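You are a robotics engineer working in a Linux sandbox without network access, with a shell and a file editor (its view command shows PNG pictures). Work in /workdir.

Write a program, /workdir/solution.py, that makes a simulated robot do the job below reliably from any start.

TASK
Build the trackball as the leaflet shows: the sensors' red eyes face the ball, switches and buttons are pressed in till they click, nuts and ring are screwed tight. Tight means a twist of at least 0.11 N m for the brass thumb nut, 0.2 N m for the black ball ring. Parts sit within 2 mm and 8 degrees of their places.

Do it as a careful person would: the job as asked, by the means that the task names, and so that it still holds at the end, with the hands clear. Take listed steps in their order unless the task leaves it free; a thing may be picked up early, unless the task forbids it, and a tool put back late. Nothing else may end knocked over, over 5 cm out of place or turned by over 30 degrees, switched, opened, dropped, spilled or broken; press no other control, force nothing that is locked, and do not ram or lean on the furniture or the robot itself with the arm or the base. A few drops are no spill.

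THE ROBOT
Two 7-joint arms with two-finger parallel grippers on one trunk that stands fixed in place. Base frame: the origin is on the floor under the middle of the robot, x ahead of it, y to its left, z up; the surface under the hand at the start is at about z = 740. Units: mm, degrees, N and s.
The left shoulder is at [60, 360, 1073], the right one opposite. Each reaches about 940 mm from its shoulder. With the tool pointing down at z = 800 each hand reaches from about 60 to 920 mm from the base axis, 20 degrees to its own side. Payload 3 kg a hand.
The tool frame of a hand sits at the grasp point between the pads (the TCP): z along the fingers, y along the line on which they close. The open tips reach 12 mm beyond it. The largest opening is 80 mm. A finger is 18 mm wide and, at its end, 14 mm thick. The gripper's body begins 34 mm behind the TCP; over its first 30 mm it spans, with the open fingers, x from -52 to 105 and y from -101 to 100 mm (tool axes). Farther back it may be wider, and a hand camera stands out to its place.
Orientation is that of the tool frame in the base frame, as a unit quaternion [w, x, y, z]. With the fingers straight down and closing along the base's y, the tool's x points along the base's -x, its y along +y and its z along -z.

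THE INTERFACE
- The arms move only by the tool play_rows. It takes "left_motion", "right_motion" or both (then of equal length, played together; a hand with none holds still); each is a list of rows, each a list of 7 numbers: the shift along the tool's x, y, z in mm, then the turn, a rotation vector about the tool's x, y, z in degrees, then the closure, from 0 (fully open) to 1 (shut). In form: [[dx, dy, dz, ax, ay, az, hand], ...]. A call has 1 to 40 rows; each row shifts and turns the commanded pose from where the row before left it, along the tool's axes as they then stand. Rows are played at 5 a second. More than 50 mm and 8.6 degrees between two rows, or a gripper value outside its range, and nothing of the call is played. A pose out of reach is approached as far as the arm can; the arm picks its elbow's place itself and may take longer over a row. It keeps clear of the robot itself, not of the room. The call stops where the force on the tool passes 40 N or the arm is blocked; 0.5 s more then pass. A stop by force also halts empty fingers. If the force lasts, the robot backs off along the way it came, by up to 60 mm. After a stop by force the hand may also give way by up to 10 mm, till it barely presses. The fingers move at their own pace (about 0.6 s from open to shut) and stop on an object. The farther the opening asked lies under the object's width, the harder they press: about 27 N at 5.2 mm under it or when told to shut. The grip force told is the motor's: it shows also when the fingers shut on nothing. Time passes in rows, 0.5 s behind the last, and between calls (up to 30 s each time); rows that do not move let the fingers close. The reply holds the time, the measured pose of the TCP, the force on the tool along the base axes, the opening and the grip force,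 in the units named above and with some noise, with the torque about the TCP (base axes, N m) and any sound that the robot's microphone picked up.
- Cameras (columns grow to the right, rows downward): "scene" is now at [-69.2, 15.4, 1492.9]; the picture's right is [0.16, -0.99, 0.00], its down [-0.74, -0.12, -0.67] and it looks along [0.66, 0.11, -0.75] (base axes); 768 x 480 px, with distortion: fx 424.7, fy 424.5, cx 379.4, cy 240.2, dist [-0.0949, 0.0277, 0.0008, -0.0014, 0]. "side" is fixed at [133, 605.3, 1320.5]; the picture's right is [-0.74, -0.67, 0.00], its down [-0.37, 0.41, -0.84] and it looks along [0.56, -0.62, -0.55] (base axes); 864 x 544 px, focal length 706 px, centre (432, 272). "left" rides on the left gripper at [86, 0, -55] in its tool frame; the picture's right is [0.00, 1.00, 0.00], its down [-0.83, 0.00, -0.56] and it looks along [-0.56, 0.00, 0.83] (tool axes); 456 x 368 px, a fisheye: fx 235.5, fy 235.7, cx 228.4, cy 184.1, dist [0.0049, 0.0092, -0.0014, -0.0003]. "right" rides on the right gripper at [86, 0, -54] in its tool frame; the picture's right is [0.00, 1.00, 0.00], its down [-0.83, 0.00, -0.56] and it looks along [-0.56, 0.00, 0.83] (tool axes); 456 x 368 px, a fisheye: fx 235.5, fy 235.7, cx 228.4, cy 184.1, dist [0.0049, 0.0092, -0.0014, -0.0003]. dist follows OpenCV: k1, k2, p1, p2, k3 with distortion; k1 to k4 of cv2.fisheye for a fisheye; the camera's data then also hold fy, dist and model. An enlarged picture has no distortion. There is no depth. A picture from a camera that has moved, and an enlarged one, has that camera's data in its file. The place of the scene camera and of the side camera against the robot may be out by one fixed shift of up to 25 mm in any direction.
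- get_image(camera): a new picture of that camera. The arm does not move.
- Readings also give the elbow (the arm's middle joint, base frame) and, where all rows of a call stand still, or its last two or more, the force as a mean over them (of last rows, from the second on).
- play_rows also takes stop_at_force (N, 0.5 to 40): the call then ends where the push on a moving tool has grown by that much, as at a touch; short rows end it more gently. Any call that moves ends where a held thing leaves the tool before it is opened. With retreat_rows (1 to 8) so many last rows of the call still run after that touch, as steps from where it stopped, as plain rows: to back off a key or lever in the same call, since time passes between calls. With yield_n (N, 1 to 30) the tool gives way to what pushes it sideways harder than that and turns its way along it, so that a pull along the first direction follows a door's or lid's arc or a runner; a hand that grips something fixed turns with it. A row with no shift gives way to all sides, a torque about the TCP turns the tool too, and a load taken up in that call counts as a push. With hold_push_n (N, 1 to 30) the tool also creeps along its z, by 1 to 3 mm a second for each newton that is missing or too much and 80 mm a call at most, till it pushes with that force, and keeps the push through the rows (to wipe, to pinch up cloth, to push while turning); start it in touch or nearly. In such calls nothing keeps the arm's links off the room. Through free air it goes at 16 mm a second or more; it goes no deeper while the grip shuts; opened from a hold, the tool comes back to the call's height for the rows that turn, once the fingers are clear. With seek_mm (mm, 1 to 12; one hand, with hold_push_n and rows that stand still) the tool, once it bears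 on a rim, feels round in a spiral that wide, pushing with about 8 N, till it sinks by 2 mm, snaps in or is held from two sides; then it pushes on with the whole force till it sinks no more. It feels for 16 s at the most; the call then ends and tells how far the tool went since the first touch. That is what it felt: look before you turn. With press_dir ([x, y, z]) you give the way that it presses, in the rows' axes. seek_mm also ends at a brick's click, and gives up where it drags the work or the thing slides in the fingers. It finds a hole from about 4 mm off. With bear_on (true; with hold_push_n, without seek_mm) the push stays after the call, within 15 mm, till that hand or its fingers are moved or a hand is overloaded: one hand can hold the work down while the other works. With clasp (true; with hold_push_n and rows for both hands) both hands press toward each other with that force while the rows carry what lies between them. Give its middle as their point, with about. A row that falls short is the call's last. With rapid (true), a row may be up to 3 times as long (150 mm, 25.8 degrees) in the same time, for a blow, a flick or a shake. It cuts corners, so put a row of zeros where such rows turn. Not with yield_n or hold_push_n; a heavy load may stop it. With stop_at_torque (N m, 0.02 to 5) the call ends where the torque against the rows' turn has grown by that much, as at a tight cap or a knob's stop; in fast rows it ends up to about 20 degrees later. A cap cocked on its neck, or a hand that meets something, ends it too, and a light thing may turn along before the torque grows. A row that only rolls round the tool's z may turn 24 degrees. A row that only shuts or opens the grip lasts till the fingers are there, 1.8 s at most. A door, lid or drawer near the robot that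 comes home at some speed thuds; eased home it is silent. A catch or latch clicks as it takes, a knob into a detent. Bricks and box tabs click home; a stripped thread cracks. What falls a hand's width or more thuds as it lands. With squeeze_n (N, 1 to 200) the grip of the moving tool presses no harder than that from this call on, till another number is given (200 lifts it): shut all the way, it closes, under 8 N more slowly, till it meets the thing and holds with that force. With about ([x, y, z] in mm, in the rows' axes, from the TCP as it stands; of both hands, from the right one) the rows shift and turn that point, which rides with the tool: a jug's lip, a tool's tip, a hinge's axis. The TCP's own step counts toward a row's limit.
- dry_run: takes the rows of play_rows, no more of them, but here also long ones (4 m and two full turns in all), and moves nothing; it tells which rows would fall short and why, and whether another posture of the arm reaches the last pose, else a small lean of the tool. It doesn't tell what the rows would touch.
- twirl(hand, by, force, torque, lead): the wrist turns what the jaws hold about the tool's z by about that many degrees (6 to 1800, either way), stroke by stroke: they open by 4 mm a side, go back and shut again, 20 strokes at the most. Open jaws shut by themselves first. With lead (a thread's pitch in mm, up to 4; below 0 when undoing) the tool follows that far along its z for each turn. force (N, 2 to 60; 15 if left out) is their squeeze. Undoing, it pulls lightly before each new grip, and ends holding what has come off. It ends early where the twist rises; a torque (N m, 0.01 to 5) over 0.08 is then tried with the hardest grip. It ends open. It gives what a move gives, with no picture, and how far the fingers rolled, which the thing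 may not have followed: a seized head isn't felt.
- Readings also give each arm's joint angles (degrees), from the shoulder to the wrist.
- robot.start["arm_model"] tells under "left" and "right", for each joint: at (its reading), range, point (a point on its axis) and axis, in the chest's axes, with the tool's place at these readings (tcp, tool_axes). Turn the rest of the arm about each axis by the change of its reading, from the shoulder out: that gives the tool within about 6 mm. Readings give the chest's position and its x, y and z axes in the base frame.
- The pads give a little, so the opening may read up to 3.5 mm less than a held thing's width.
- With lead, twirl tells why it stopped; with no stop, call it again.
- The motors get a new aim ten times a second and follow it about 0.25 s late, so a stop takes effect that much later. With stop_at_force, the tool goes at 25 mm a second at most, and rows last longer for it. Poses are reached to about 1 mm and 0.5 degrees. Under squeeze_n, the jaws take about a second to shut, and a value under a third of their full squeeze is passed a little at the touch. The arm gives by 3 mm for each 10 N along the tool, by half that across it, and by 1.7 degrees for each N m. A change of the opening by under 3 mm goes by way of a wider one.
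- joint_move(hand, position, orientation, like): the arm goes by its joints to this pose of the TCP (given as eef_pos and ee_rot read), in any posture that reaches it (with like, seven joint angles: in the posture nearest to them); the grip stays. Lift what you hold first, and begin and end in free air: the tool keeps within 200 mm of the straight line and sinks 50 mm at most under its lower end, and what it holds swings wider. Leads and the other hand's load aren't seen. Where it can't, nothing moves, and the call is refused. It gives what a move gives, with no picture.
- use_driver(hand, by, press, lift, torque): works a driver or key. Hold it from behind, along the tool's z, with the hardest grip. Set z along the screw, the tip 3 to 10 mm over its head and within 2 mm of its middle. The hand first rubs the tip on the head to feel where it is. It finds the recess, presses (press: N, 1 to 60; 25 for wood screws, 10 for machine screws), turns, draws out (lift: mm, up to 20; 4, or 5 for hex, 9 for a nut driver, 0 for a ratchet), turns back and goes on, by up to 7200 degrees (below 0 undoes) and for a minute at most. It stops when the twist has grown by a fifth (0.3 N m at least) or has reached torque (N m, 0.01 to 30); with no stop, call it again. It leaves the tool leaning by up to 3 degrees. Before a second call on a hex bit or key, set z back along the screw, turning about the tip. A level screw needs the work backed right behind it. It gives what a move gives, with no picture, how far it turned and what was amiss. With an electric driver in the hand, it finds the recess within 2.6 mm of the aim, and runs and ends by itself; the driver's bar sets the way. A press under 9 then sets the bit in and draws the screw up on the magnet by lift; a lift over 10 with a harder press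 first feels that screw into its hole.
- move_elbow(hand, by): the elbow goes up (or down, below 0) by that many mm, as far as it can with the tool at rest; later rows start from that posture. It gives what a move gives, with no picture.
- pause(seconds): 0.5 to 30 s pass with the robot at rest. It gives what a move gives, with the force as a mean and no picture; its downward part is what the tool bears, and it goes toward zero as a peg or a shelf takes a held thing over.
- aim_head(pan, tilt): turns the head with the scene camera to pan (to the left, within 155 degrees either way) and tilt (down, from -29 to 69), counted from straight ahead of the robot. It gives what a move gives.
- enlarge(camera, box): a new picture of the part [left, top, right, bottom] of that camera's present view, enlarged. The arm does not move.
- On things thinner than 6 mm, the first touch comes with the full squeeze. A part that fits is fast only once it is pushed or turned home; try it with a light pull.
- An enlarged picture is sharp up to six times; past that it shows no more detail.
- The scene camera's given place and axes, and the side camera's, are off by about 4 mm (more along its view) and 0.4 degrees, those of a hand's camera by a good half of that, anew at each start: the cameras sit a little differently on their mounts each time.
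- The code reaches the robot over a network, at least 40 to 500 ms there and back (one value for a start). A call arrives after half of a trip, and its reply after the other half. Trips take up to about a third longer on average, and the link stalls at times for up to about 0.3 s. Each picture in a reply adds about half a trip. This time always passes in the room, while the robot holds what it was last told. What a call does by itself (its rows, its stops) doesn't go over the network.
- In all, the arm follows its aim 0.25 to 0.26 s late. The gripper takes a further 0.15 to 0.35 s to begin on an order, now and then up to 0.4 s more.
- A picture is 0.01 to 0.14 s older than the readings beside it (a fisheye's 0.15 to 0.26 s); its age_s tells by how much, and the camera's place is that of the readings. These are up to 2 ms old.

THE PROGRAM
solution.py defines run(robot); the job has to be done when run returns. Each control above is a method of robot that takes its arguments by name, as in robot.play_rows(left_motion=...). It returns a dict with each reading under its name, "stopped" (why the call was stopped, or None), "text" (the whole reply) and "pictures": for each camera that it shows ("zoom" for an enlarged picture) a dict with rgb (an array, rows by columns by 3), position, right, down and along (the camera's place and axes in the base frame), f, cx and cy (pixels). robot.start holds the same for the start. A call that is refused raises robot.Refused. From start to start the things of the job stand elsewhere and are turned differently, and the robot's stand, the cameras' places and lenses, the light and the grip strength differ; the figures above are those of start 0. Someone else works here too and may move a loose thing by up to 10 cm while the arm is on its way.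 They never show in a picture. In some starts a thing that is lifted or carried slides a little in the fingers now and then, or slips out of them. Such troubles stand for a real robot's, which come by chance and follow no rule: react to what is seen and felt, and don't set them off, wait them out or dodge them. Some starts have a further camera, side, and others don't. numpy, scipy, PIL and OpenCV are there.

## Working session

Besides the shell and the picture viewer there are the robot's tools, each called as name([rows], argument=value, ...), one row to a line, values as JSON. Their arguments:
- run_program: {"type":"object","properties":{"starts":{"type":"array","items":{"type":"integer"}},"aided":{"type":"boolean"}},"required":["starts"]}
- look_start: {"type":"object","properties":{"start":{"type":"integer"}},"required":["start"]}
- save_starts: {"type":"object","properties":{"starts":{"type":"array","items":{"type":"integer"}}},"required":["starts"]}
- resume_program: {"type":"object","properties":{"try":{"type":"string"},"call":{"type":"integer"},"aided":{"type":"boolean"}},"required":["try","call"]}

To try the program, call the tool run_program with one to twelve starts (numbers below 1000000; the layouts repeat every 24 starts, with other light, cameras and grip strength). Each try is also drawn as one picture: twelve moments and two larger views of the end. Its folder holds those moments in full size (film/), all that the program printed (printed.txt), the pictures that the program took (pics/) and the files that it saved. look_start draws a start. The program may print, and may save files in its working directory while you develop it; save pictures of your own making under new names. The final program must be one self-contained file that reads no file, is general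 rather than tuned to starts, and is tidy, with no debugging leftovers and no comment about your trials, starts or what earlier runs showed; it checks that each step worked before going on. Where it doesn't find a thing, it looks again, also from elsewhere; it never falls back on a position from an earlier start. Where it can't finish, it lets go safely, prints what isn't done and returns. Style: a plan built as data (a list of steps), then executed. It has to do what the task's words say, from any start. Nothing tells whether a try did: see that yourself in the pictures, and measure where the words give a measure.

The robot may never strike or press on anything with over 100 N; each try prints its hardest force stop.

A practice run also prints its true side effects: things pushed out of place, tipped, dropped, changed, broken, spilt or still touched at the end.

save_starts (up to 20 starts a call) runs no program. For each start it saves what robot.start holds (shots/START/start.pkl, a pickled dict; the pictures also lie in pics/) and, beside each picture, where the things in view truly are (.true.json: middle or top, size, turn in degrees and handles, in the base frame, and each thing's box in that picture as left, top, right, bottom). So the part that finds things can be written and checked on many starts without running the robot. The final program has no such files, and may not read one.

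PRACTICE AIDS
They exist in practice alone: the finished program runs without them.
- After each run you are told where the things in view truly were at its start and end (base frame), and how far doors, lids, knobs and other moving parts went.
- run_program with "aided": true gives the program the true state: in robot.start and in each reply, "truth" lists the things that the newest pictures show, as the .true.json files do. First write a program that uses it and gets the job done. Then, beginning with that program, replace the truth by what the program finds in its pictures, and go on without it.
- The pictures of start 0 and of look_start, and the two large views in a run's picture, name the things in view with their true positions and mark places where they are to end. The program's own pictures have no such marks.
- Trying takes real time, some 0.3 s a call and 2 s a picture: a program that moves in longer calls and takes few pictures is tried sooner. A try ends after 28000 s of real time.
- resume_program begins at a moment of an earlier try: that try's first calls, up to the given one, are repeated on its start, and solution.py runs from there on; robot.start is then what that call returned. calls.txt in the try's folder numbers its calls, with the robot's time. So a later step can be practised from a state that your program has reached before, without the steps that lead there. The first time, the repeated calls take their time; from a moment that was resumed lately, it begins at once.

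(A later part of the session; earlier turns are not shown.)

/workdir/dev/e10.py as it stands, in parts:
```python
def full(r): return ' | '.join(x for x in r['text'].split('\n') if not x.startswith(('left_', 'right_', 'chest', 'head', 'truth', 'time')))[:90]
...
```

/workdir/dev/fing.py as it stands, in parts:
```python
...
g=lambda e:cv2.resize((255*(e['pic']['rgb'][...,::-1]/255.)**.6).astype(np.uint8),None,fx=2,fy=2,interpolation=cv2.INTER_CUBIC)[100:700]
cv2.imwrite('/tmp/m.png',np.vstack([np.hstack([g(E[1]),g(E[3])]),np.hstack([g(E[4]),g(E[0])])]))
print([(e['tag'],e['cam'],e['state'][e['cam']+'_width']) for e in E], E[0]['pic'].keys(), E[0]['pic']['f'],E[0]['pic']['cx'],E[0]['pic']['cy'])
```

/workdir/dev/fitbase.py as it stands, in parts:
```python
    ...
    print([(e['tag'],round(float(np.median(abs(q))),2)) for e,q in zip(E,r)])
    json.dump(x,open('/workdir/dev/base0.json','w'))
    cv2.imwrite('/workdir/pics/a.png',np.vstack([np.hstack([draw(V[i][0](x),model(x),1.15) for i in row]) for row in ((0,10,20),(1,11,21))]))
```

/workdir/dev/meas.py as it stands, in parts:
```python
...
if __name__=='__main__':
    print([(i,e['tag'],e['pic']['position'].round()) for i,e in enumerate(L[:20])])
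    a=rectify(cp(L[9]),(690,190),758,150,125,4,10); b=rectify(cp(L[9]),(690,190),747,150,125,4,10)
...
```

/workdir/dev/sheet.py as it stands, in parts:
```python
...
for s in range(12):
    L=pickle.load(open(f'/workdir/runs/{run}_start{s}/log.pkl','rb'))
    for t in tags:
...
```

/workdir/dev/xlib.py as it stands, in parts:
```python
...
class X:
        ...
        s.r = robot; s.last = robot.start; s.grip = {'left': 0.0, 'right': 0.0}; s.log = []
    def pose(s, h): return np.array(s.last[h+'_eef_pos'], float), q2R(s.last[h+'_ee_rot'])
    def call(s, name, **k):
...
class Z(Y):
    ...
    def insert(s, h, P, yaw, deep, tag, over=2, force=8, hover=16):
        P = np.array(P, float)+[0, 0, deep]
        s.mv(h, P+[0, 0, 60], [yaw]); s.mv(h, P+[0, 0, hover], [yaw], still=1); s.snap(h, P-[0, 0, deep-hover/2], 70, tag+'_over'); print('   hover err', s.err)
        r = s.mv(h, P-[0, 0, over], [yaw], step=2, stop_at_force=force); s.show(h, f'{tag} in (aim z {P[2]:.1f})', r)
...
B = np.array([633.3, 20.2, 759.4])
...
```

View /tmp/m2.png

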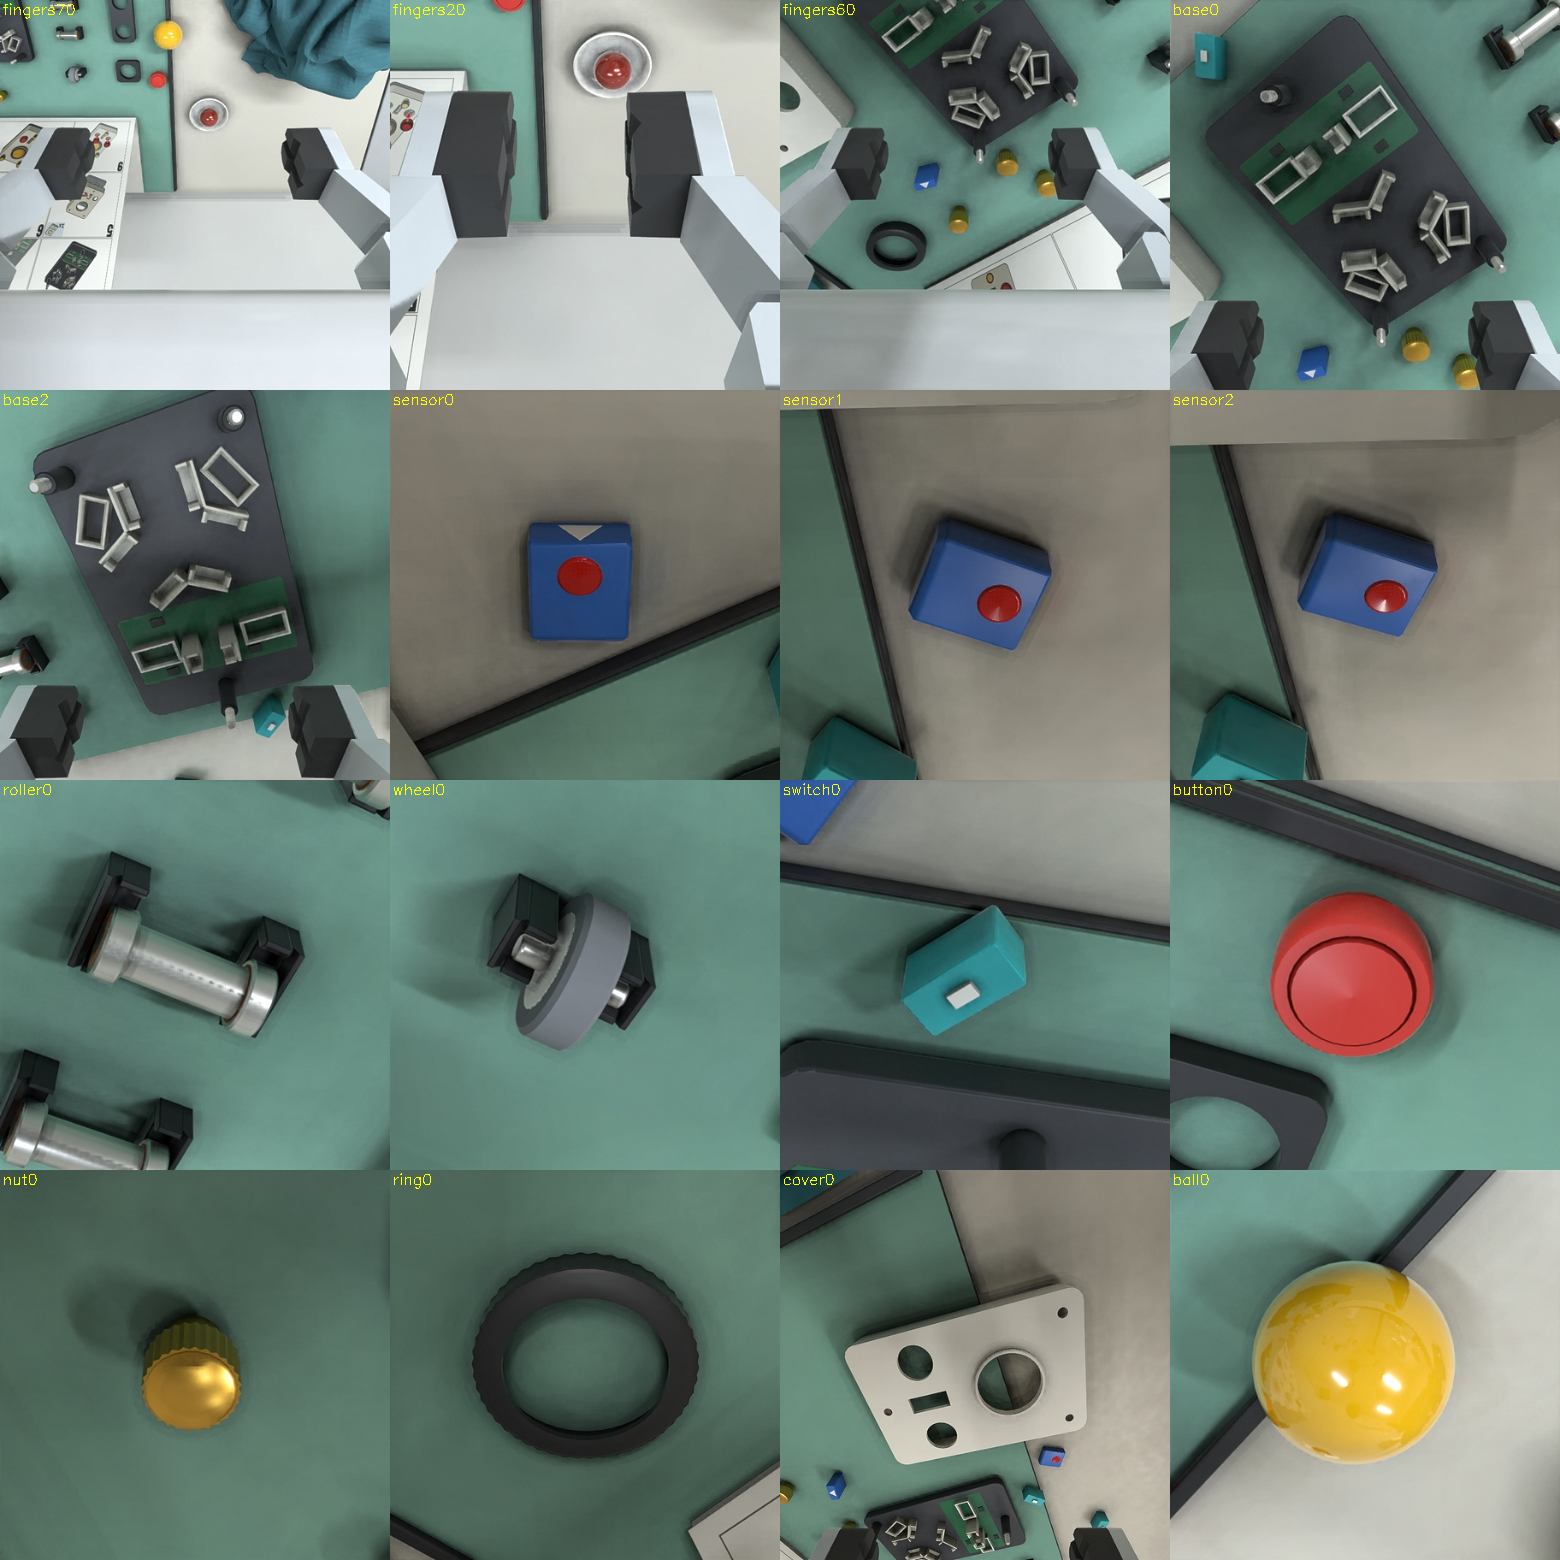

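```bash
mkdir -p /workdir/dev/src; cd /workdir/dev/src; cat > a_geom.py <<'E'
"""Builds the trackball with two arms, guided by the cameras on the hands.

Units are mm, degrees, N and N m; a pose is a 4 x 4 matrix. The file reads from the bottom up:
PLAN lists the steps of the leaflet, Assembler carries them out, Planner chooses grips and paths,
Bench keeps track of where things are, Hand drives one arm, and the functions at the top measure
poses by fitting the outlines of simple solid models to pictures.
"""
import copy
from dataclasses import dataclass
from functools import lru_cache

import cv2
import numpy as np
from numpy.linalg import inv, norm
from scipy.spatial import ConvexHull
from scipy.spatial.transform import Rotation


# ---------------------------------------------------------------- frames

X, Y, Z = np.eye(3)


def frame(rotation=np.eye(3), origin=(0, 0, 0)):
    pose = np.eye(4)
    pose[:3, :3], pose[:3, 3] = rotation, origin
    return pose


def shift(x=0, y=0, z=0):
    return frame(origin=(x, y, z))


def turn(axis, degrees=1):
    return frame(cv2.Rodrigues(np.radians(np.asarray(axis, float) * degrees))[0])


def about(point, motion):
    """The motion, carried out about a point instead of the origin."""
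    return shift(*point) @ motion @ shift(*-point)


def moved(pose, points):
    return points @ np.swapaxes(pose[..., :3, :3], -1, -2) + pose[..., None, :3, 3]


def rotation_vector(pose):
    return Rotation.from_matrix(pose[..., :3, :3]).as_rotvec(degrees=True)


def angle(a, b):
    return np.degrees(np.arctan2(norm(np.cross(a, b), axis=-1), np.sum(a * b, -1)))


def swing(a, b):
    """The shortest turn that takes direction a to direction b."""
    axis = np.cross(a, b)
    return turn(axis / max(norm(axis), 1e-9), angle(a, b))


def heading(vector):
    return np.degrees(np.arctan2(vector[..., 1], vector[..., 0]))


def spins(step, span=360):
    return [turn(Z, a) for a in np.arange(0, span, step)]


# ---------------------------------------------------------------- solid models

def box(x0, x1, y0, y1, z0, z1):
    return np.array([(x, y, z) for x in (x0, x1) for y in (y0, y1) for z in (z0, z1)], float)


def lathe(*profile, sides=24):
    a = np.arange(sides) * 2 * np.pi / sides
    return np.vstack([np.c_[r * np.cos(a), r * np.sin(a), np.full(sides, z)] for r, z in profile])


def slab(half_x, half_y, radius, z0, z1):
    corners = lathe((radius, z0), (radius, z1), sides=16 if radius > 2 else 4)
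    spread = box(radius - half_x, half_x - radius, radius - half_y, half_y - radius, 0, 0)[::2]
    points = (corners[:, None] + spread).reshape(-1, 3)
    return points[ConvexHull(points).vertices]


# How a solid differs from what lies round it: weights on log R, G and B, of which the best counts.
LIGHT, DARK = (0.4, 0.4, 0.2), (-0.2, -0.6, -0.2)
TONES = {
    "light": [LIGHT] * 3,
    "dark": [DARK] * 3,
    "hole": [DARK] * 3,
    "gap": [LIGHT] * 3,
    "green": [(-1.2, 1.2, 0)] * 3,
    "blue": [(-0.3, -0.7, 1)] * 3,
    "teal": [(-1, 0.2, 0.8)] * 3,
    "red": [(1, -0.7, -0.3)] * 3,
    "yellow": [(0.7, 0.3, -1)] * 3,
    "grey": [(1, -1.4, 0.4), (0.16, 0.16, 0.08), (-0.16, -0.16, -0.08)],
    "unseen": [(0, 0, 0)] * 3,
}


class Shape:
    """Convex solids, each given as its corner points and a tone."""

    def __init__(self, solids):
        faces = [np.unique(ConvexHull(points).equations.round(4), axis=0) for points, _ in solids]
        self.points = np.vstack([points for points, _ in solids])
        self.planes = np.vstack(faces)
        self.point_counts = [len(points) for points, _ in solids]
        self.plane_counts = [len(planes) for planes in faces]
        self.tones = [tone for _, tone in solids]
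        self.up = Z

    def at(self, pose):
        other = copy.copy(self)
        normals = self.planes[:, :3] @ pose[:3, :3].T
        other.planes = np.c_[normals, self.planes[:, 3] - normals @ pose[:3, 3]]
        other.points, other.up = moved(pose, self.points), pose[:3, :3] @ self.up
        return other

    def plus(self, others):
        total = copy.copy(self)
        for other in others:
            total.points = np.vstack([total.points, other.points])
            total.planes = np.vstack([total.planes, other.planes])
            total.point_counts = total.point_counts + other.point_counts
            total.plane_counts = total.plane_counts + other.plane_counts
            total.tones = total.tones + other.tones
        return total

    def solids(self):
        return np.split(self.points, np.cumsum(self.point_counts)[:-1])

    def first_hit(self, origin, rays):
        """For each ray the solid that it meets first (-1 for none) and how far along."""
        slope = (self.planes[:, :3] @ rays.T).astype(np.float32) + 1e-12
        reach = -(self.planes[:, :3] @ origin + self.planes[:, 3]).astype(np.float32)[:, None] / slope
        starts = np.cumsum([0] + self.plane_counts[:-1])
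        enter = np.maximum.reduceat(np.where(slope < 0, reach, 0), starts)
        leave = np.minimum.reduceat(np.where(slope > 0, reach, np.inf), starts)
        enter[enter >= leave] = np.inf
        distance = enter.min(0)
        return np.where(np.isfinite(distance), enter.argmin(0), -1), distance
E
cat > c_vision.py <<'E'


# ---------------------------------------------------------------- measuring in pictures

class View:
    """A picture without distortion, with its camera's pose and the gripper that blocks part of it."""

    def __init__(self, rgb, pose, focal, centre, blockers=()):
        self.rgb, self.pose, self.focal, self.centre = rgb, pose, focal, np.asarray(centre, float)
        self.blockers = list(blockers)
        self.origin = pose[:3, 3]
        self.size = np.array(rgb.shape[1::-1])
        self.log = np.log(cv2.GaussianBlur(rgb.astype(np.float32), (0, 0), 0.8) + 20)

    def local(self, points):
        return (points - self.origin) @ self.pose[:3, :3]

    def project(self, points):
        local = self.local(points)
        return self.focal * local[..., :2] / np.maximum(local[..., 2:], 1) + self.centre

    def rays(self, pixels):
        return np.c_[(pixels - self.centre) / self.focal, np.ones(len(pixels))] @ self.pose[:3, :3].T

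    def at_height(self, pixels, z):
        rays = self.rays(pixels)
        return self.origin + rays * (z - self.origin[2]) / rays[:, 2:]

    def scale(self, points):
        """Pixels per mm at these points."""
        return self.focal / np.maximum(self.local(points)[..., 2], 1)

    def shows(self, pixels, border=4):
        return np.all((pixels > border) & (pixels < self.size - 1 - border), -1)

    def sample(self, pixels):
        pixels = pixels.astype(np.float32)
        return cv2.remap(self.log, pixels[..., 0], pixels[..., 1], cv2.INTER_LINEAR,
                         borderMode=cv2.BORDER_REPLICATE)


def outline(view, shape, scenery, spacing, clipped=True):
    """Points on the visible outlines of a shape's solids, with their normals in the picture and tones."""
    points, normals, owners = [], [], []
    for index, solid in enumerate(shape.solids()):
        if shape.tones[index] == "unseen" or view.local(solid)[:, 2].min() < 10:
            continue
        pixels = view.project(solid)
        ring = cv2.convexHull(pixels.astype(np.float32), returnPoints=False)[:, 0]
        ring = np.append(ring, ring[0])
        sides = np.diff(pixels[ring], axis=0)
        lengths = np.hypot(*sides.T) + 1e-9
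        ends = np.cumsum(lengths)
        along = np.arange(spacing / 2, ends[-1], spacing)
        side = np.searchsorted(ends, along)
        rest = ((ends[side] - along) / lengths[side])[:, None]
        points.append(solid[ring[side]] * rest + solid[ring[side + 1]] * (1 - rest))
        normals.append(sides[side, ::-1] * (1, -1) / lengths[side, None])
        owners.append(np.full(len(side), index))
    if not points:
        return np.zeros((0, 3)), np.zeros((0, 2)), np.zeros((0, 3, 3))
    points, normals, owners = np.vstack(points), np.vstack(normals), np.concatenate(owners)
    if clipped:
        keep = view.shows(view.project(points))
        points, normals, owners = points[keep], normals[keep], owners[keep]
    pixels, scale = view.project(points), view.scale(points)
    everything = shape.plus(scenery)
    tones = np.array(everything.tones + ["nothing"])
    inner, _ = everything.first_hit(view.origin, view.rays(pixels - normals * 0.1 * scale[:, None]))
    outer, depth = everything.first_hit(view.origin, view.rays(pixels + normals * (1 + scale[:, None] / 3)))
    keep = (inner == owners) & (tones[outer] != tones[owners]) & (depth > view.focal / scale - 4)
    wall = np.sum((view.project(points - shape.up) - pixels) * normals, 1) < -0.1 * scale
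    keep &= ~(wall & np.isin(tones[owners], ("hole", "gap")))
    weights = np.array([TONES[tone] for tone in shape.tones], np.float32)
    return points[keep], normals[keep], weights[owners[keep]]


def find_edges(view, pixels, normals, weights, reach):
    """How far along each normal the matching edge lies, in pixels, and whether there is one."""
    steps = np.arange(-np.ceil(reach) - 2, np.ceil(reach) + 2.5)
    line = pixels[:, None] + steps[:, None] * normals[:, None]
    across = 1.5 * normals[:, None, ::-1] * (1, -1)
    colours = (view.sample(line - across) + view.sample(line) + view.sample(line + across)) / 3
    drop = ((colours[:, :-2] - colours[:, 2:]) @ weights.transpose(0, 2, 1)).max(2)
    before, here, after = drop[:, :-2], drop[:, 1:-1], drop[:, 2:]
    peaks = np.where((here >= before) & (here > after), here, 0)
    best = np.argmax(peaks * np.exp(-0.8 * (steps[2:-2] / reach) ** 2), 1)
    chosen = np.arange(len(best)), best
    bend = np.minimum(before[chosen] - 2 * here[chosen] + after[chosen], -1e-6)
    offset = steps[2:-2][best] + np.clip(0.5 * (before[chosen] - after[chosen]) / bend, -0.5, 0.5)
    return offset, peaks[chosen] > 0.05


@dataclass
class Fit:
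    pose: np.ndarray
    matched: int
    total: int

    @property
    def quality(self):
        return self.matched / (self.total + 4)

    @property
    def merit(self):
        return self.matched - 0.55 * self.total


def refine(views, shape, pose, doubt, reaches, scenery=(), axes=np.eye(3), spacing=7):
    """Moves a pose till the shape's outlines lie on the edges in the views.

    doubt holds how far the pose may be out: three shifts and three turns, along the given axes.
    reaches holds, for each round, how far in mm an edge is looked for.
    """
    state = np.zeros(7)
    stiffness = np.diag(1 / np.square([*doubt[:3], *np.radians(doubt[3:]), 0.08]))
    matched = total = 0
    for reach in reaches:
        placed, seen, total = shape.at(pose), [], 0
        for view in views:
            points, normals, weights = outline(view, placed, [*view.blockers, *scenery], spacing)
            total += len(points)
            if len(points):
                pixels, scale = view.project(points), np.median(view.scale(points))
                offset, found = find_edges(view, pixels, normals, weights, max(reach * scale, 2.5))
                edges = pixels + offset[:, None] * normals
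                seen.append((view, moved(inv(pose), points[found]), normals[found], edges[found], scale))
        for softness in (0.5, 0.3, 0.2):
            matrix, vector, matched = stiffness.copy(), -stiffness @ state, 0
            for view, local, normals, edges, scale in seen:
                points = moved(pose, local)
                pixels, scales = view.project(points), view.scale(points)
                misfit = np.sum((edges - pixels) * normals, 1) / scales - state[6]
                inward = -np.sum(normals * (pixels - view.centre), 1) / view.focal
                push = np.c_[normals, inward] @ view.pose[:3, :3].T
                lever = np.cross(points - pose[:3, 3], push)
                slopes = np.c_[push @ axes, lever @ axes, np.ones(len(points))]
                trust = 1 / (1 + (misfit / max(softness * reach, 0.5 / scale)) ** 2) ** 2
                trust *= min(scale, 6) ** 2 * 40 / (len(points) + 20)
                matrix += (slopes.T * trust) @ slopes
                vector += (slopes.T * trust) @ misfit
                matched += np.sum(abs(misfit) < 0.2 + 0.8 / scale)
            step = np.linalg.solve(matrix, vector)
            state += step
            pose = shift(*axes @ step[:3]) @ about(pose[:3, 3], turn(axes @ np.degrees(step[3:6]))) @ pose
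    return Fit(pose, int(matched), total)
E
cat > b_models.py <<'E'


def roller_cradles(height, tone):
    walls = [box(-9.9, 9.9, 17.6, 18.9, 0, height), box(7.7, 9.9, 11.7, 18.9, 0, height),
             box(-9.9, -7.7, 11.7, 18.9, 0, height), box(-9.9, 9.9, 11.7, 18.9, 0, 2.6)]
    return Shape([(wall * (1, side, 1), tone) for wall in walls for side in (1, -1)])


def wheel_fork(height, tone):
    return Shape([(box(-5.45, 5.45, 6 * side, 14.1 * side, 0, height), tone) for side in (1, -1)])


def round_ball(degrees, radius):
    """A frame of the chassis at this bearing and distance from the ball's axis, its x pointing outward."""
    return shift(26) @ turn(Z, degrees) @ shift(radius)


STUDS = [(-67, 0), (66, 38), (66, -38)]
SOCKETS = [(-34, 30), (-34, -30)]
CHASSIS = Shape([(slab(78.7, 50.7, 8.8, -9, 0), "dark"), (slab(22, 45, 2, 0, 0.3) + (-32, 0, 0), "green")]).plus(
    [Shape([(box(-7.25, 7.25, -12.2, 12.2, 0, 5.75), "light")]).at(shift(*place)) for place in SOCKETS]
    + [Shape([(box(-6.45, 6.45, -11.4, 11.4, 0, 8.5), "light")]).at(round_ball(a, 36.9)) for a in (60, -60)]
    + [roller_cradles(11.4, "light").at(round_ball(a, 20.5)) for a in (0, 120, 240)]
    + [wheel_fork(20.1, "light").at(shift(-34))]
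    + [Shape([(lathe((4.5, 0), (4.5, 22), sides=16), "dark"),
              (lathe((2.4, 22), (2.4, 31.8), (1.4, 32.8), sides=12), "grey")]).at(shift(*place)) for place in STUDS])
E
cd /workdir/dev; cat > mkp.sh <<'E'
#!/bin/bash
# builds dev/prog.py from dev/src/*.py
cat /workdir/dev/src/[a-y]_*.py > /workdir/dev/prog.py
E
chmod +x mkp.sh; ./mkp.sh
cat > tl.py <<'E'
import sys, pickle, time; sys.path.insert(0,'/workdir/dev')
from prog import *
np.set_printoptions(precision=2, suppress=True, linewidth=200)
def load(s, run='016'): return pickle.load(open(f'/workdir/runs/{run}_start{s}/log.pkl','rb'))
def toolpose(e):
    h=e['cam']; q=e['state'][h+'_ee_rot']
    return frame(Rotation.from_quat([*q[1:],q[0]]).as_matrix(), e['state'][h+'_eef_pos'])
def campose(pic):
    R=np.c_[pic['right'],pic['down'],pic['along']]
    return frame(Rotation.from_matrix(R).as_matrix(), pic['position'])
def rawview(e, fix=np.eye(4), blockers=()):
    p=e['pic']; return View(p['rgb'], campose(p)@fix, p['f'], (p['cx']-.5,p['cy']-.5), blockers)
def draw(view, shape, scenery=(), scale=1, spacing=5, im=None, col=(0,0,255)):
    if im is None: im=cv2.resize(np.ascontiguousarray(view.rgb[...,::-1]).astype(np.uint8),None,fx=scale,fy=scale,interpolation=cv2.INTER_CUBIC)
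    P,n,w=outline(view,shape,[*view.blockers,*scenery],spacing)
    if len(P):
        uv=view.project(P); off,ok=find_edges(view,uv,n,w,3); good=ok&(abs(off)<0.8+0.2*view.scale(P))
        for p,g in zip(uv,good): cv2.circle(im,tuple(np.round(((p+.5)*scale-.5)*16).astype(int)),14,(0,255,0) if g else col,-1,cv2.LINE_AA,4)
    return im
def sheet(ims, cols, path='/tmp/m.png', size=None):
    ims=[cv2.resize(i,(size,size),interpolation=cv2.INTER_AREA) if size else i for i in ims]
    while len(ims)%cols: ims.append(ims[0]*0)
    cv2.imwrite(path,np.vstack([np.hstack(ims[i:i+cols]) for i in range(0,len(ims),cols)]))
def label(im,t): cv2.putText(im,t,(3,16),0,.55,(0,255,255),1,cv2.LINE_AA); return im
def vec(T): return np.r_[T[:3,3],rotation_vector(T)]
def chassis_truth(L):
    w=[t for e in L[:12] for t in e['state'].get('truth',[]) if 'wheel' in t['name']][0]
    return shift(w['centre'][0]-98.7,w['centre'][1]-118,759.4)
E
cat > t1.py <<'E'
from tl import *
from scipy.optimize import least_squares
ims=[]; out={}
for s in range(12):
    L=load(s); B=chassis_truth(L)
    for h in ('left','right'):
        E=[e for e in L if e['tag'].startswith('base') and e['cam']==h]; F=[]; t=time.time()
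        for e in E:
            v=rawview(e); f=refine([v],CHASSIS,B,(5,5,5,1,1,1),(6,4,2,1,.6,.6)); F.append(f)
            if s==8: ims.append(label(draw(v,CHASSIS.at(f.pose)),f'{f.quality:.2f}'))
        C=[campose(e['pic']) for e in E]
        def res(x):
            fix=shift(*x[:3])@turn(x[3:6]); b=shift(x[6],x[7],759.4)@turn(Z,x[8])
            return np.concatenate([vec(inv(b)@c@fix@inv(c)@f.pose)*[1,1,1,2,2,4] for c,f in zip(C,F)])
        r=least_squares(res,np.r_[np.zeros(6),B[0,3],B[1,3],0],loss='soft_l1',f_scale=.5)
        out[s,h]=r.x
        print(s,h,r.x,np.array([f.quality for f in F]),r.fun.reshape(-1,6).std(0)/[1,1,1,2,2,4],round(time.time()-t,1))
pickle.dump(out,open('cal.pkl','wb')); sheet(ims,4,size=390)
E
python t1.py
```

```text
0 left [  1.31  -1.25   1.29  -0.2    0.06  -0.13 633.2   20.34   0.24] [0.91 0.86 0.82 0.89 0.93] [0.17 0.11 0.18 0.07 0.07 0.03] 0.7
0 right [  1.17   0.95  -3.33  -0.2    0.08   0.2  633.53  19.93  -0.19] [0.85 0.78 0.81 0.88 0.77] [0.27 0.27 0.16 0.07 0.08 0.04] 0.6
1 left [ -1.26   0.94   9.17  -0.21   0.     0.02 633.25  19.9    0.08] [0.92 0.84 0.83 0.9  0.9 ] [0.08 0.1  0.21 0.07 0.1  0.02] 0.7
1 right [ -0.02  -0.63  -1.19  -0.42  -0.06   0.34 633.3   19.49  -0.39] [0.86 0.82 0.8  0.87 0.77] [0.22 0.13 0.21 0.1  0.1  0.04] 0.5
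2 left [ -0.07  -3.31  -2.91  -0.25   0.11  -0.29 632.55  20.48   0.47] [0.89 0.86 0.83 0.88 0.89] [0.24 0.24 0.32 0.09 0.08 0.04] 0.7
2 right [  0.35   0.04   2.84  -0.32   0.03   0.19 632.79  20.82  -0.13] [0.87 0.83 0.81 0.9  0.76] [0.21 0.33 0.16 0.08 0.09 0.04] 0.5
3 left [  0.99   0.06  -3.53  -0.37  -0.09   0.   633.01 -79.74   0.02] [0.94 0.89 0.85 0.89 0.91] [0.33 0.15 0.25 0.09 0.04 0.03] 0.6
3 right [  0.11   1.79  -4.95  -0.4    0.1   -0.11 633.33 -79.55   0.1 ] [0.84 0.77 0.83 0.93 0.79] [0.2  0.15 0.15 0.1  0.1  0.06] 0.6
4 left [  2.1   -3.63   0.6   -0.43   0.07  -0.18 633.14  20.83   0.13] [0.92 0.86 0.82 0.91 0.9 ] [0.17 0.27 0.3  0.12 0.06 0.03] 0.6
4 right [  0.5    3.51  -2.36  -0.37   0.06  -0.   633.46  20.53   0.1 ] [0.87 0.82 0.83 0.9  0.79] [0.3  0.25 0.16 0.09 0.06 0.04] 0.6
5 left [ -1.44   1.29  -0.14  -0.39   0.02  -0.28 633.02 -79.36   0.14] [0.92 0.83 0.84 0.87 0.81] [0.26 0.2  0.15 0.07 0.04 0.04] 0.6
5 right [  2.7   -0.98  -1.07  -0.37  -0.08   0.11 633.34 -79.44   0.14] [0.89 0.81 0.83 0.95 0.81] [0.2  0.16 0.27 0.11 0.1  0.03] 0.6
6 left [ -0.36   0.35  -1.88  -0.42   0.02  -0.11 633.24 -79.78   0.13] [0.93 0.86 0.85 0.9  0.88] [0.26 0.19 0.2  0.07 0.03 0.03] 0.7
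6 right [ -1.25  -0.37   1.8   -0.21  -0.09   0.14 633.3  -80.16  -0.01] [0.85 0.79 0.83 0.94 0.83] [0.21 0.12 0.16 0.11 0.08 0.02] 0.6
7 left [ -0.43  -0.52  -0.34  -0.29   0.04  -0.07 632.94 119.89   0.19] [0.91 0.86 0.84 0.86 0.91] [0.22 0.13 0.16 0.09 0.1  0.02] 0.7
7 right [ -0.08  -1.5   -3.89  -0.35   0.04  -0.12 632.61 120.17   0.16] [0.84 0.78 0.82 0.89 0.77] [0.25 0.21 0.14 0.11 0.13 0.03] 0.7
8 left [  2.77   1.27   4.09  -0.19   0.05  -0.11 632.92 -79.39  -0.  ] [0.95 0.87 0.87 0.91 0.9 ] [0.28 0.09 0.19 0.05 0.06 0.02] 0.8
8 right [  0.83  -0.02   1.39  -0.33  -0.04   0.1  633.14 -79.21  -0.09] [0.88 0.81 0.84 0.97 0.86] [0.07 0.13 0.14 0.08 0.09 0.02] 0.8
9 left [  1.83   1.33  -5.5    0.01  -0.01   0.17 683.13 119.87   0.03] [0.91 0.85 0.85 0.9  0.92] [0.11 0.12 0.3  0.04 0.09 0.02] 0.6
9 right [  1.13   0.1    1.56  -0.27   0.04  -0.46 683.26 119.33   0.34] [0.78 0.79 0.84 0.79 0.74] [0.55 0.13 0.46 0.14 0.08 0.04] 0.6
10 left [ -0.91  -1.42   6.81  -0.25  -0.02   0.16 632.79 -79.69  -0.13] [0.96 0.89 0.83 0.9  0.86] [0.33 0.2  0.2  0.08 0.05 0.03] 0.6
10 right [ -0.6   -0.39  -5.16  -0.32  -0.15   0.07 632.76 -79.31  -0.41] [0.79 0.74 0.83 0.9  0.75] [0.32 0.25 0.25 0.17 0.16 0.06] 0.5
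11 left [ -2.29  -1.09  -3.68  -0.45  -0.07  -0.03 632.75 -80.22   0.04] [0.96 0.91 0.83 0.91 0.92] [0.23 0.24 0.09 0.05 0.06 0.03] 0.5
11 right [ -1.93  -0.6   -5.49  -0.29   0.03   0.11 632.68 -79.84  -0.04] [0.84 0.78 0.83 0.94 0.82] [0.33 0.15 0.17 0.11 0.09 0.03] 0.5
```

```bash
cd /workdir/dev; cat > t2.py <<'E'
from tl import *
for s in range(12):
    L=load(s)
    for h in ('left','right'):
        M=np.array([vec(inv(toolpose(e))@campose(e['pic'])) for e in L if e['cam']==h])
        sv=[e for e in L if e['cam']==h and e['tag']=='survey'][0]['pic']
        W=[e['state'][h+'_width'] for e in L if e['cam']==h and e['tag'][-1] in '012' and e['tag'][:4] not in ('base','fing')]
        print(s,h,M.mean(0),M.std(0),sv['f'],sv['cx'],sv['cy'],np.mean(W).round(2),np.std(W).round(2))
L=load(8)
ims=[cv2.resize(e['pic']['rgb'][...,::-1],None,fx=2,fy=2,interpolation=cv2.INTER_CUBIC) for e in L if e['tag'] in('fingers20','fingers70') and e['cam']=='left']
for e in L:
    if e['tag'][:4]=='fing': print(e['tag'],{k:e['pic'][k] for k in('f','cx','cy')},e['state'][e['cam']+'_width'])
sheet(ims,2)
E
python t2.py
```

```text
0 left [ 85.53   0.12 -54.26 -26.81 -26.79  87.07] [0.27 0.19 0.14 0.06 0.07 0.04] 235.5 228.4 184.1 70.4 0.0
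0 right [ 85.41  -0.18 -54.24 -26.84 -26.8   87.06] [0.29 0.33 0.19 0.07 0.07 0.04] 235.5 228.4 184.1 70.3 0.0
1 left [ 85.52   0.03 -54.23 -26.77 -26.91  87.1 ] [0.15 0.24 0.16 0.1  0.1  0.05] 235.5 228.4 184.1 69.5 0.0
1 right [ 85.58  -0.22 -54.26 -26.72 -26.84  87.12] [0.29 0.27 0.17 0.07 0.09 0.04] 235.5 228.4 184.1 70.1 0.0
2 left [ 85.79   0.04 -54.14 -26.81 -26.78  87.06] [0.18 0.29 0.17 0.07 0.05 0.06] 235.5 228.4 184.1 69.9 0.0
2 right [ 85.54   0.25 -54.05 -26.83 -26.74  87.05] [0.36 0.22 0.22 0.06 0.06 0.04] 235.5 228.4 184.1 70.3 0.0
3 left [ 85.73   0.08 -54.17 -26.87 -26.82  87.07] [0.22 0.27 0.22 0.07 0.08 0.05] 235.5 228.4 184.1 70.6 0.0
3 right [ 85.46   0.2  -54.14 -26.87 -26.85  87.06] [0.24 0.21 0.24 0.08 0.06 0.05] 235.5 228.4 184.1 70.1 0.0
4 left [ 85.61   0.17 -54.16 -26.84 -26.73  87.09] [0.29 0.2  0.15 0.1  0.07 0.05] 235.5 228.4 184.1 69.7 0.0
4 right [ 86.23  -0.06 -53.53 -26.86 -26.76  87.09] [0.32 0.39 0.19 0.07 0.1  0.05] 235.5 228.4 184.1 70.3 0.0
5 left [ 85.66   0.17 -54.18 -26.82 -26.78  87.07] [0.23 0.28 0.22 0.07 0.05 0.06] 235.5 228.4 184.1 69.8 0.0
5 right [ 85.37   0.11 -54.1  -26.83 -26.79  87.06] [0.28 0.33 0.23 0.06 0.06 0.04] 235.5 228.4 184.1 70.2 0.0
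6 left [ 85.46  -0.04 -54.09 -26.84 -26.77  87.  ] [0.19 0.25 0.15 0.05 0.05 0.04] 235.5 228.4 184.1 69.6 0.0
6 right [ 85.62  -0.4  -54.02 -26.79 -26.8   87.03] [0.37 0.36 0.16 0.05 0.08 0.05] 235.5 228.4 184.1 70.1 0.0
7 left [ 85.61  -0.13 -54.23 -26.79 -26.81  87.03] [0.24 0.2  0.19 0.03 0.05 0.04] 235.5 228.4 184.1 70.0 0.0
7 right [ 85.91   0.   -54.09 -26.79 -26.83  87.02] [0.27 0.38 0.21 0.06 0.06 0.04] 235.5 228.4 184.1 69.69 0.02
8 left [ 85.85   0.02 -54.15 -26.82 -26.81  87.14] [0.2  0.28 0.28 0.09 0.05 0.05] 235.5 228.4 184.1 70.2 0.0
8 right [ 85.53   0.2  -54.12 -26.82 -26.82  87.15] [0.29 0.29 0.13 0.07 0.04 0.05] 235.5 228.4 184.1 70.3 0.0
9 left [ 85.45   0.07 -54.21 -26.73 -26.83  87.06] [0.24 0.29 0.21 0.07 0.08 0.05] 235.5 228.4 184.1 70.1 0.0
9 right [ 85.52  -0.34 -54.07 -26.75 -26.81  87.1 ] [0.39 0.34 0.32 0.08 0.09 0.06] 235.5 228.4 184.1 70.1 0.0
10 left [ 85.74  -0.11 -54.14 -26.83 -26.77  87.15] [0.22 0.21 0.21 0.07 0.06 0.04] 235.5 228.4 184.1 69.5 0.0
10 right [ 85.75   0.17 -54.03 -26.83 -26.81  87.16] [0.32 0.26 0.31 0.07 0.07 0.05] 235.5 228.4 184.1 70.4 0.0
11 left [ 85.72  -0.2  -54.18 -26.8  -26.83  87.08] [0.29 0.28 0.21 0.05 0.06 0.04] 235.5 228.4 184.1 70.0 0.0
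11 right [ 85.82   0.08 -54.03 -26.79 -26.84  87.08] [0.38 0.33 0.12 0.06 0.07 0.05] 235.5 228.4 184.1 69.4 0.0
fingers70 {'f': 315.6, 'cx': 228.7, 'cy': 60.5} 70.0
fingers20 {'f': 638.2, 'cx': 229.2, 'cy': -72.7} 20.3
fingers70 {'f': 315.6, 'cx': 228.7, 'cy': 60.5} 69.9
fingers20 {'f': 638.2, 'cx': 229.2, 'cy': -72.7} 20.3
fingers60 {'f': 315.6, 'cx': 228.7, 'cy': 60.5} 60.0
fingers60 {'f': 315.6, 'cx': 228.7, 'cy': 60.5} 60.0
fingers60 {'f': 315.6, 'cx': 228.7, 'cy': 60.5} 60.3
fingers60 {'f': 315.6, 'cx': 228.7, 'cy': 60.5} 60.3
```

View /tmp/m.png

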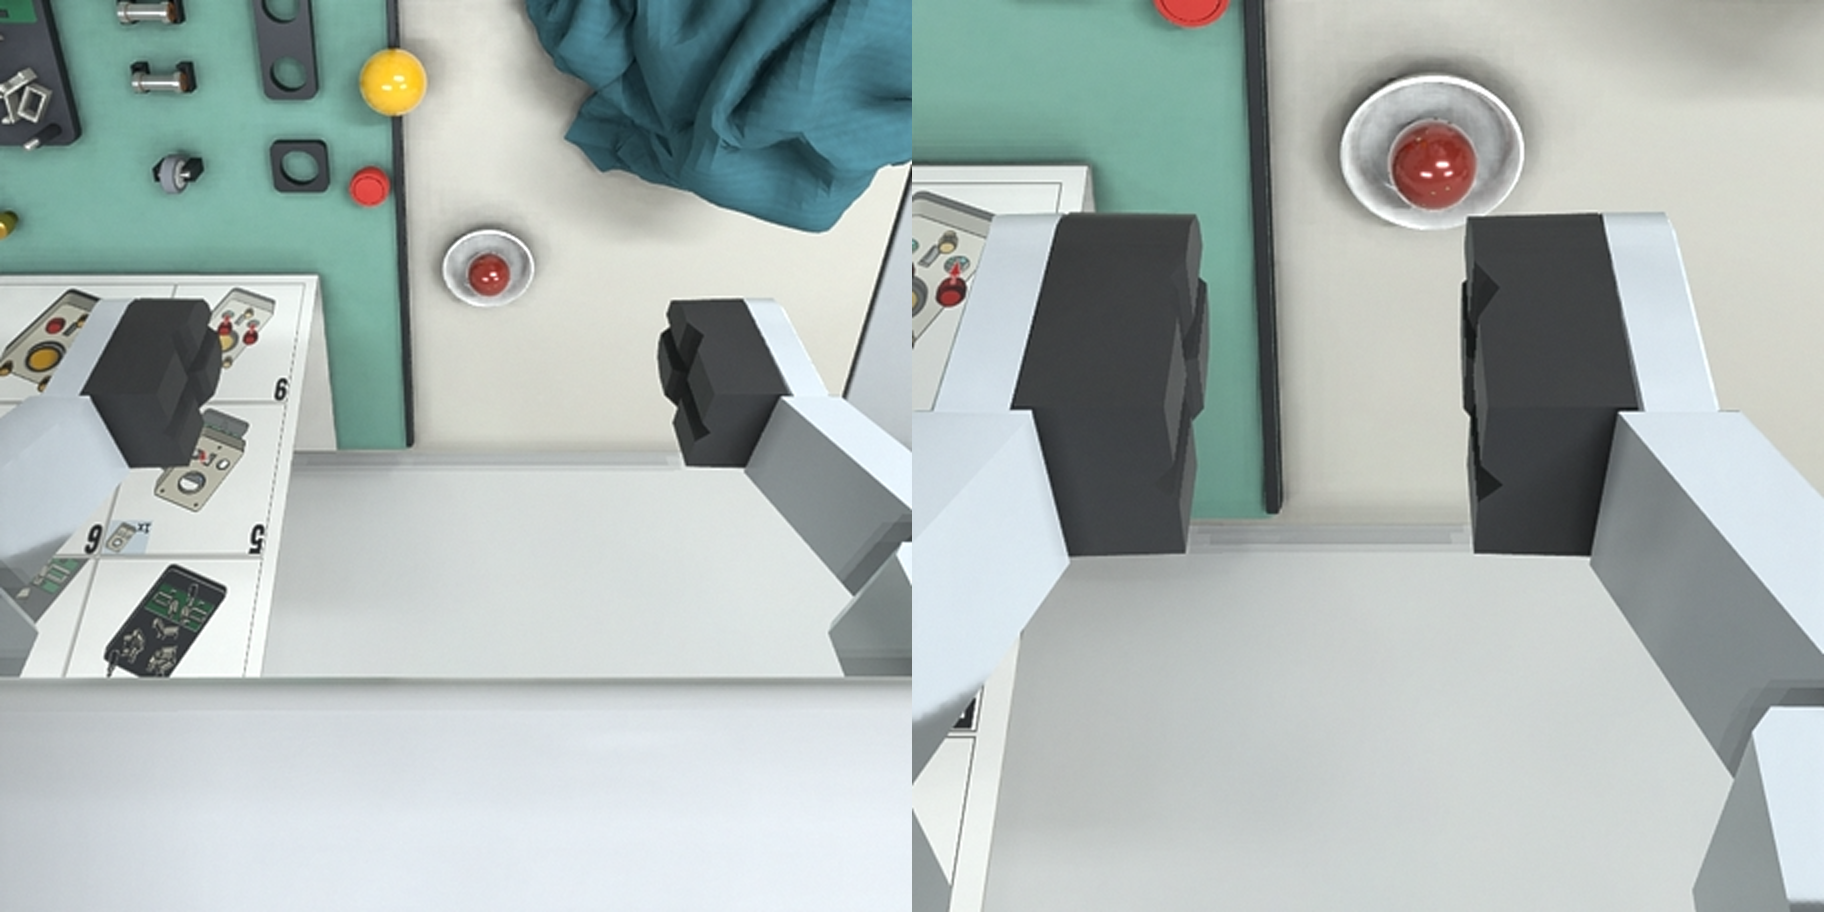

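```bash
cd /workdir/dev; cat >> tl.py <<'E'
def hulldist(uv, pts):
    h=uv[cv2.convexHull(uv.astype(np.float32),returnPoints=False)[:,0]]
    t=np.roll(h,-1,0)-h; L=norm(t,axis=1); ok=L>1e-4; n=t[ok,::-1]*(1,-1)/L[ok,None]
    return (pts@n.T-(h[ok]*n).sum(1)).max(1)
def tune(items, shapefn, x, free, reaches, prior=None, verbose=True):
    """items: list of (view, pose, arg); shapefn(x,arg) -> list of (points,tone). Returns tuned x."""
    x=dict(x)
    for reach in reaches:
        obs=[]
        for v,T,arg in items:
            S=Shape(shapefn(x,arg)).at(T); P,n,w=outline(v,S,v.blockers,5)
            if not len(P): continue
            uv=v.project(P); sc=np.median(v.scale(P)); off,ok=find_edges(v,uv,n,w,max(2.5,reach*sc))
            own=np.argmin([abs(hulldist(v.project(p),uv)) for p in S.solids()],0)
            obs.append((v,T,arg,(uv+n*off[:,None])[ok],own[ok],sc))
        def res(y):
            r=[]
            for v,T,arg,E,own,sc in obs:
                for k,(p,_) in enumerate(shapefn(y,arg)):
                    if (own==k).any(): r.append(hulldist(v.project(moved(T,p)),E[own==k])/sc)
            return np.concatenate(r)
        r=res(x); J=np.stack([(res({**x,k:x[k]+.02})-r)/.02 for k in free],1); d=np.zeros(len(free))
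        for it in range(6):
            q=r+J@d; w=1/(1+(q/max(.15,reach/4))**2)**2; d=d-np.linalg.solve((J.T*w)@J+1*np.eye(len(free)),(J.T*w)@q+1*d)
        for k,dd in zip(free,d): x[k]+=dd
        if verbose: print(reach,len(r),'med',np.median(abs(r+J@d)).round(3),{k:round(float(x[k]),2) for k in free})
    return x
E
cat > t3.py <<'E'
from tl import *
cal=pickle.load(open('cal.pkl','rb'))
def fingers(x,w):
    out=[]
    for s in (1,-1):
        prof=lambda y0,y1:np.array([(a*b,s*(w/2+y),z) for a,z in ((x['hx'],x['z0']),(x['hx'],x['z1']-x['c']),(x['hx']-x['c']*.3,x['z1']-x['c']*.3),(x['hx']-x['c'],x['z1'])) for b in (1,-1) for y in (y0,y1)])
        out.append((prof(x['y0'],x['y1']),'dark')); out.append((prof(x['y1'],x['y2']),'light'))
        out.append((np.array([(b*x['hx'],s*(w/2+y),z) for b in (1,-1) for y,z in ((x['y3'],x['z0']),(x['y4'],x['z0']),(x['y5'],-25),(x['y6'],-25))]),'light'))
    return out
items=[]; Ms={}
for s in range(12):
    L=load(s)
    for h in ('left','right'):
        Es=[e for e in L if e['cam']==h]
        m=np.mean([vec(inv(toolpose(e))@campose(e['pic'])) for e in Es],0); c=cal[s,h]
        N=shift(*m[:3])@turn(m[3:]); M=N@shift(*c[:3])@turn(c[3:6]); Ms[s,h]=(N,M)
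        for e in Es:
            if e['tag'] in('fingers70','fingers20'):
                p=e['pic']; items.append((View(p['rgb'],M,p['f'],(p['cx']-.5,p['cy']-.5)),np.eye(4),e['state'][h+'_width']))
pickle.dump(Ms,open('Ms.pkl','wb'))
x=dict(hx=9,z0=-7,z1=12,c=3.5,y0=0,y1=10,y2=14,y3=8.5,y4=15,y5=20,y6=27,dx=0,dy=0)
fn=lambda x,w:[(p+(x['dx'],x['dy'],0),t) for p,t in fingers(x,w)]
x=tune(items,fn,x,[k for k in x if k!='c'],(2.5,2,1.5,1,1))
sheet([draw(v,Shape(fn(x,w)),scale=1) for v,_,w in items[:12]],4,size=456)
E
python t3.py
```

```text
2.5 10446 med 0.243 {'hx': 8.7, 'z0': -5.68, 'z1': 11.55, 'y0': 0.18, 'y1': 9.45, 'y2': 14.43, 'y3': 8.05, 'y4': 15.81, 'y5': 18.51, 'y6': 28.76, 'dx': 0.45, 'dy': 0.04}
2 10125 med 0.223 {'hx': 8.65, 'z0': -5.61, 'z1': 11.53, 'y0': 0.15, 'y1': 9.46, 'y2': 14.43, 'y3': 8.08, 'y4': 15.79, 'y5': 17.82, 'y6': 29.22, 'dx': 0.51, 'dy': 0.05}
1.5 9878 med 0.208 {'hx': 8.63, 'z0': -5.61, 'z1': 11.53, 'y0': 0.14, 'y1': 9.48, 'y2': 14.43, 'y3': 8.09, 'y4': 15.77, 'y5': 17.48, 'y6': 29.36, 'dx': 0.52, 'dy': 0.05}
1 9607 med 0.195 {'hx': 8.61, 'z0': -5.64, 'z1': 11.52, 'y0': 0.12, 'y1': 9.49, 'y2': 14.42, 'y3': 8.08, 'y4': 15.77, 'y5': 17.38, 'y6': 29.44, 'dx': 0.54, 'dy': 0.05}
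1 9612 med 0.194 {'hx': 8.61, 'z0': -5.64, 'z1': 11.51, 'y0': 0.11, 'y1': 9.49, 'y2': 14.42, 'y3': 8.08, 'y4': 15.76, 'y5': 17.34, 'y6': 29.44, 'dx': 0.55, 'dy': 0.05}
```

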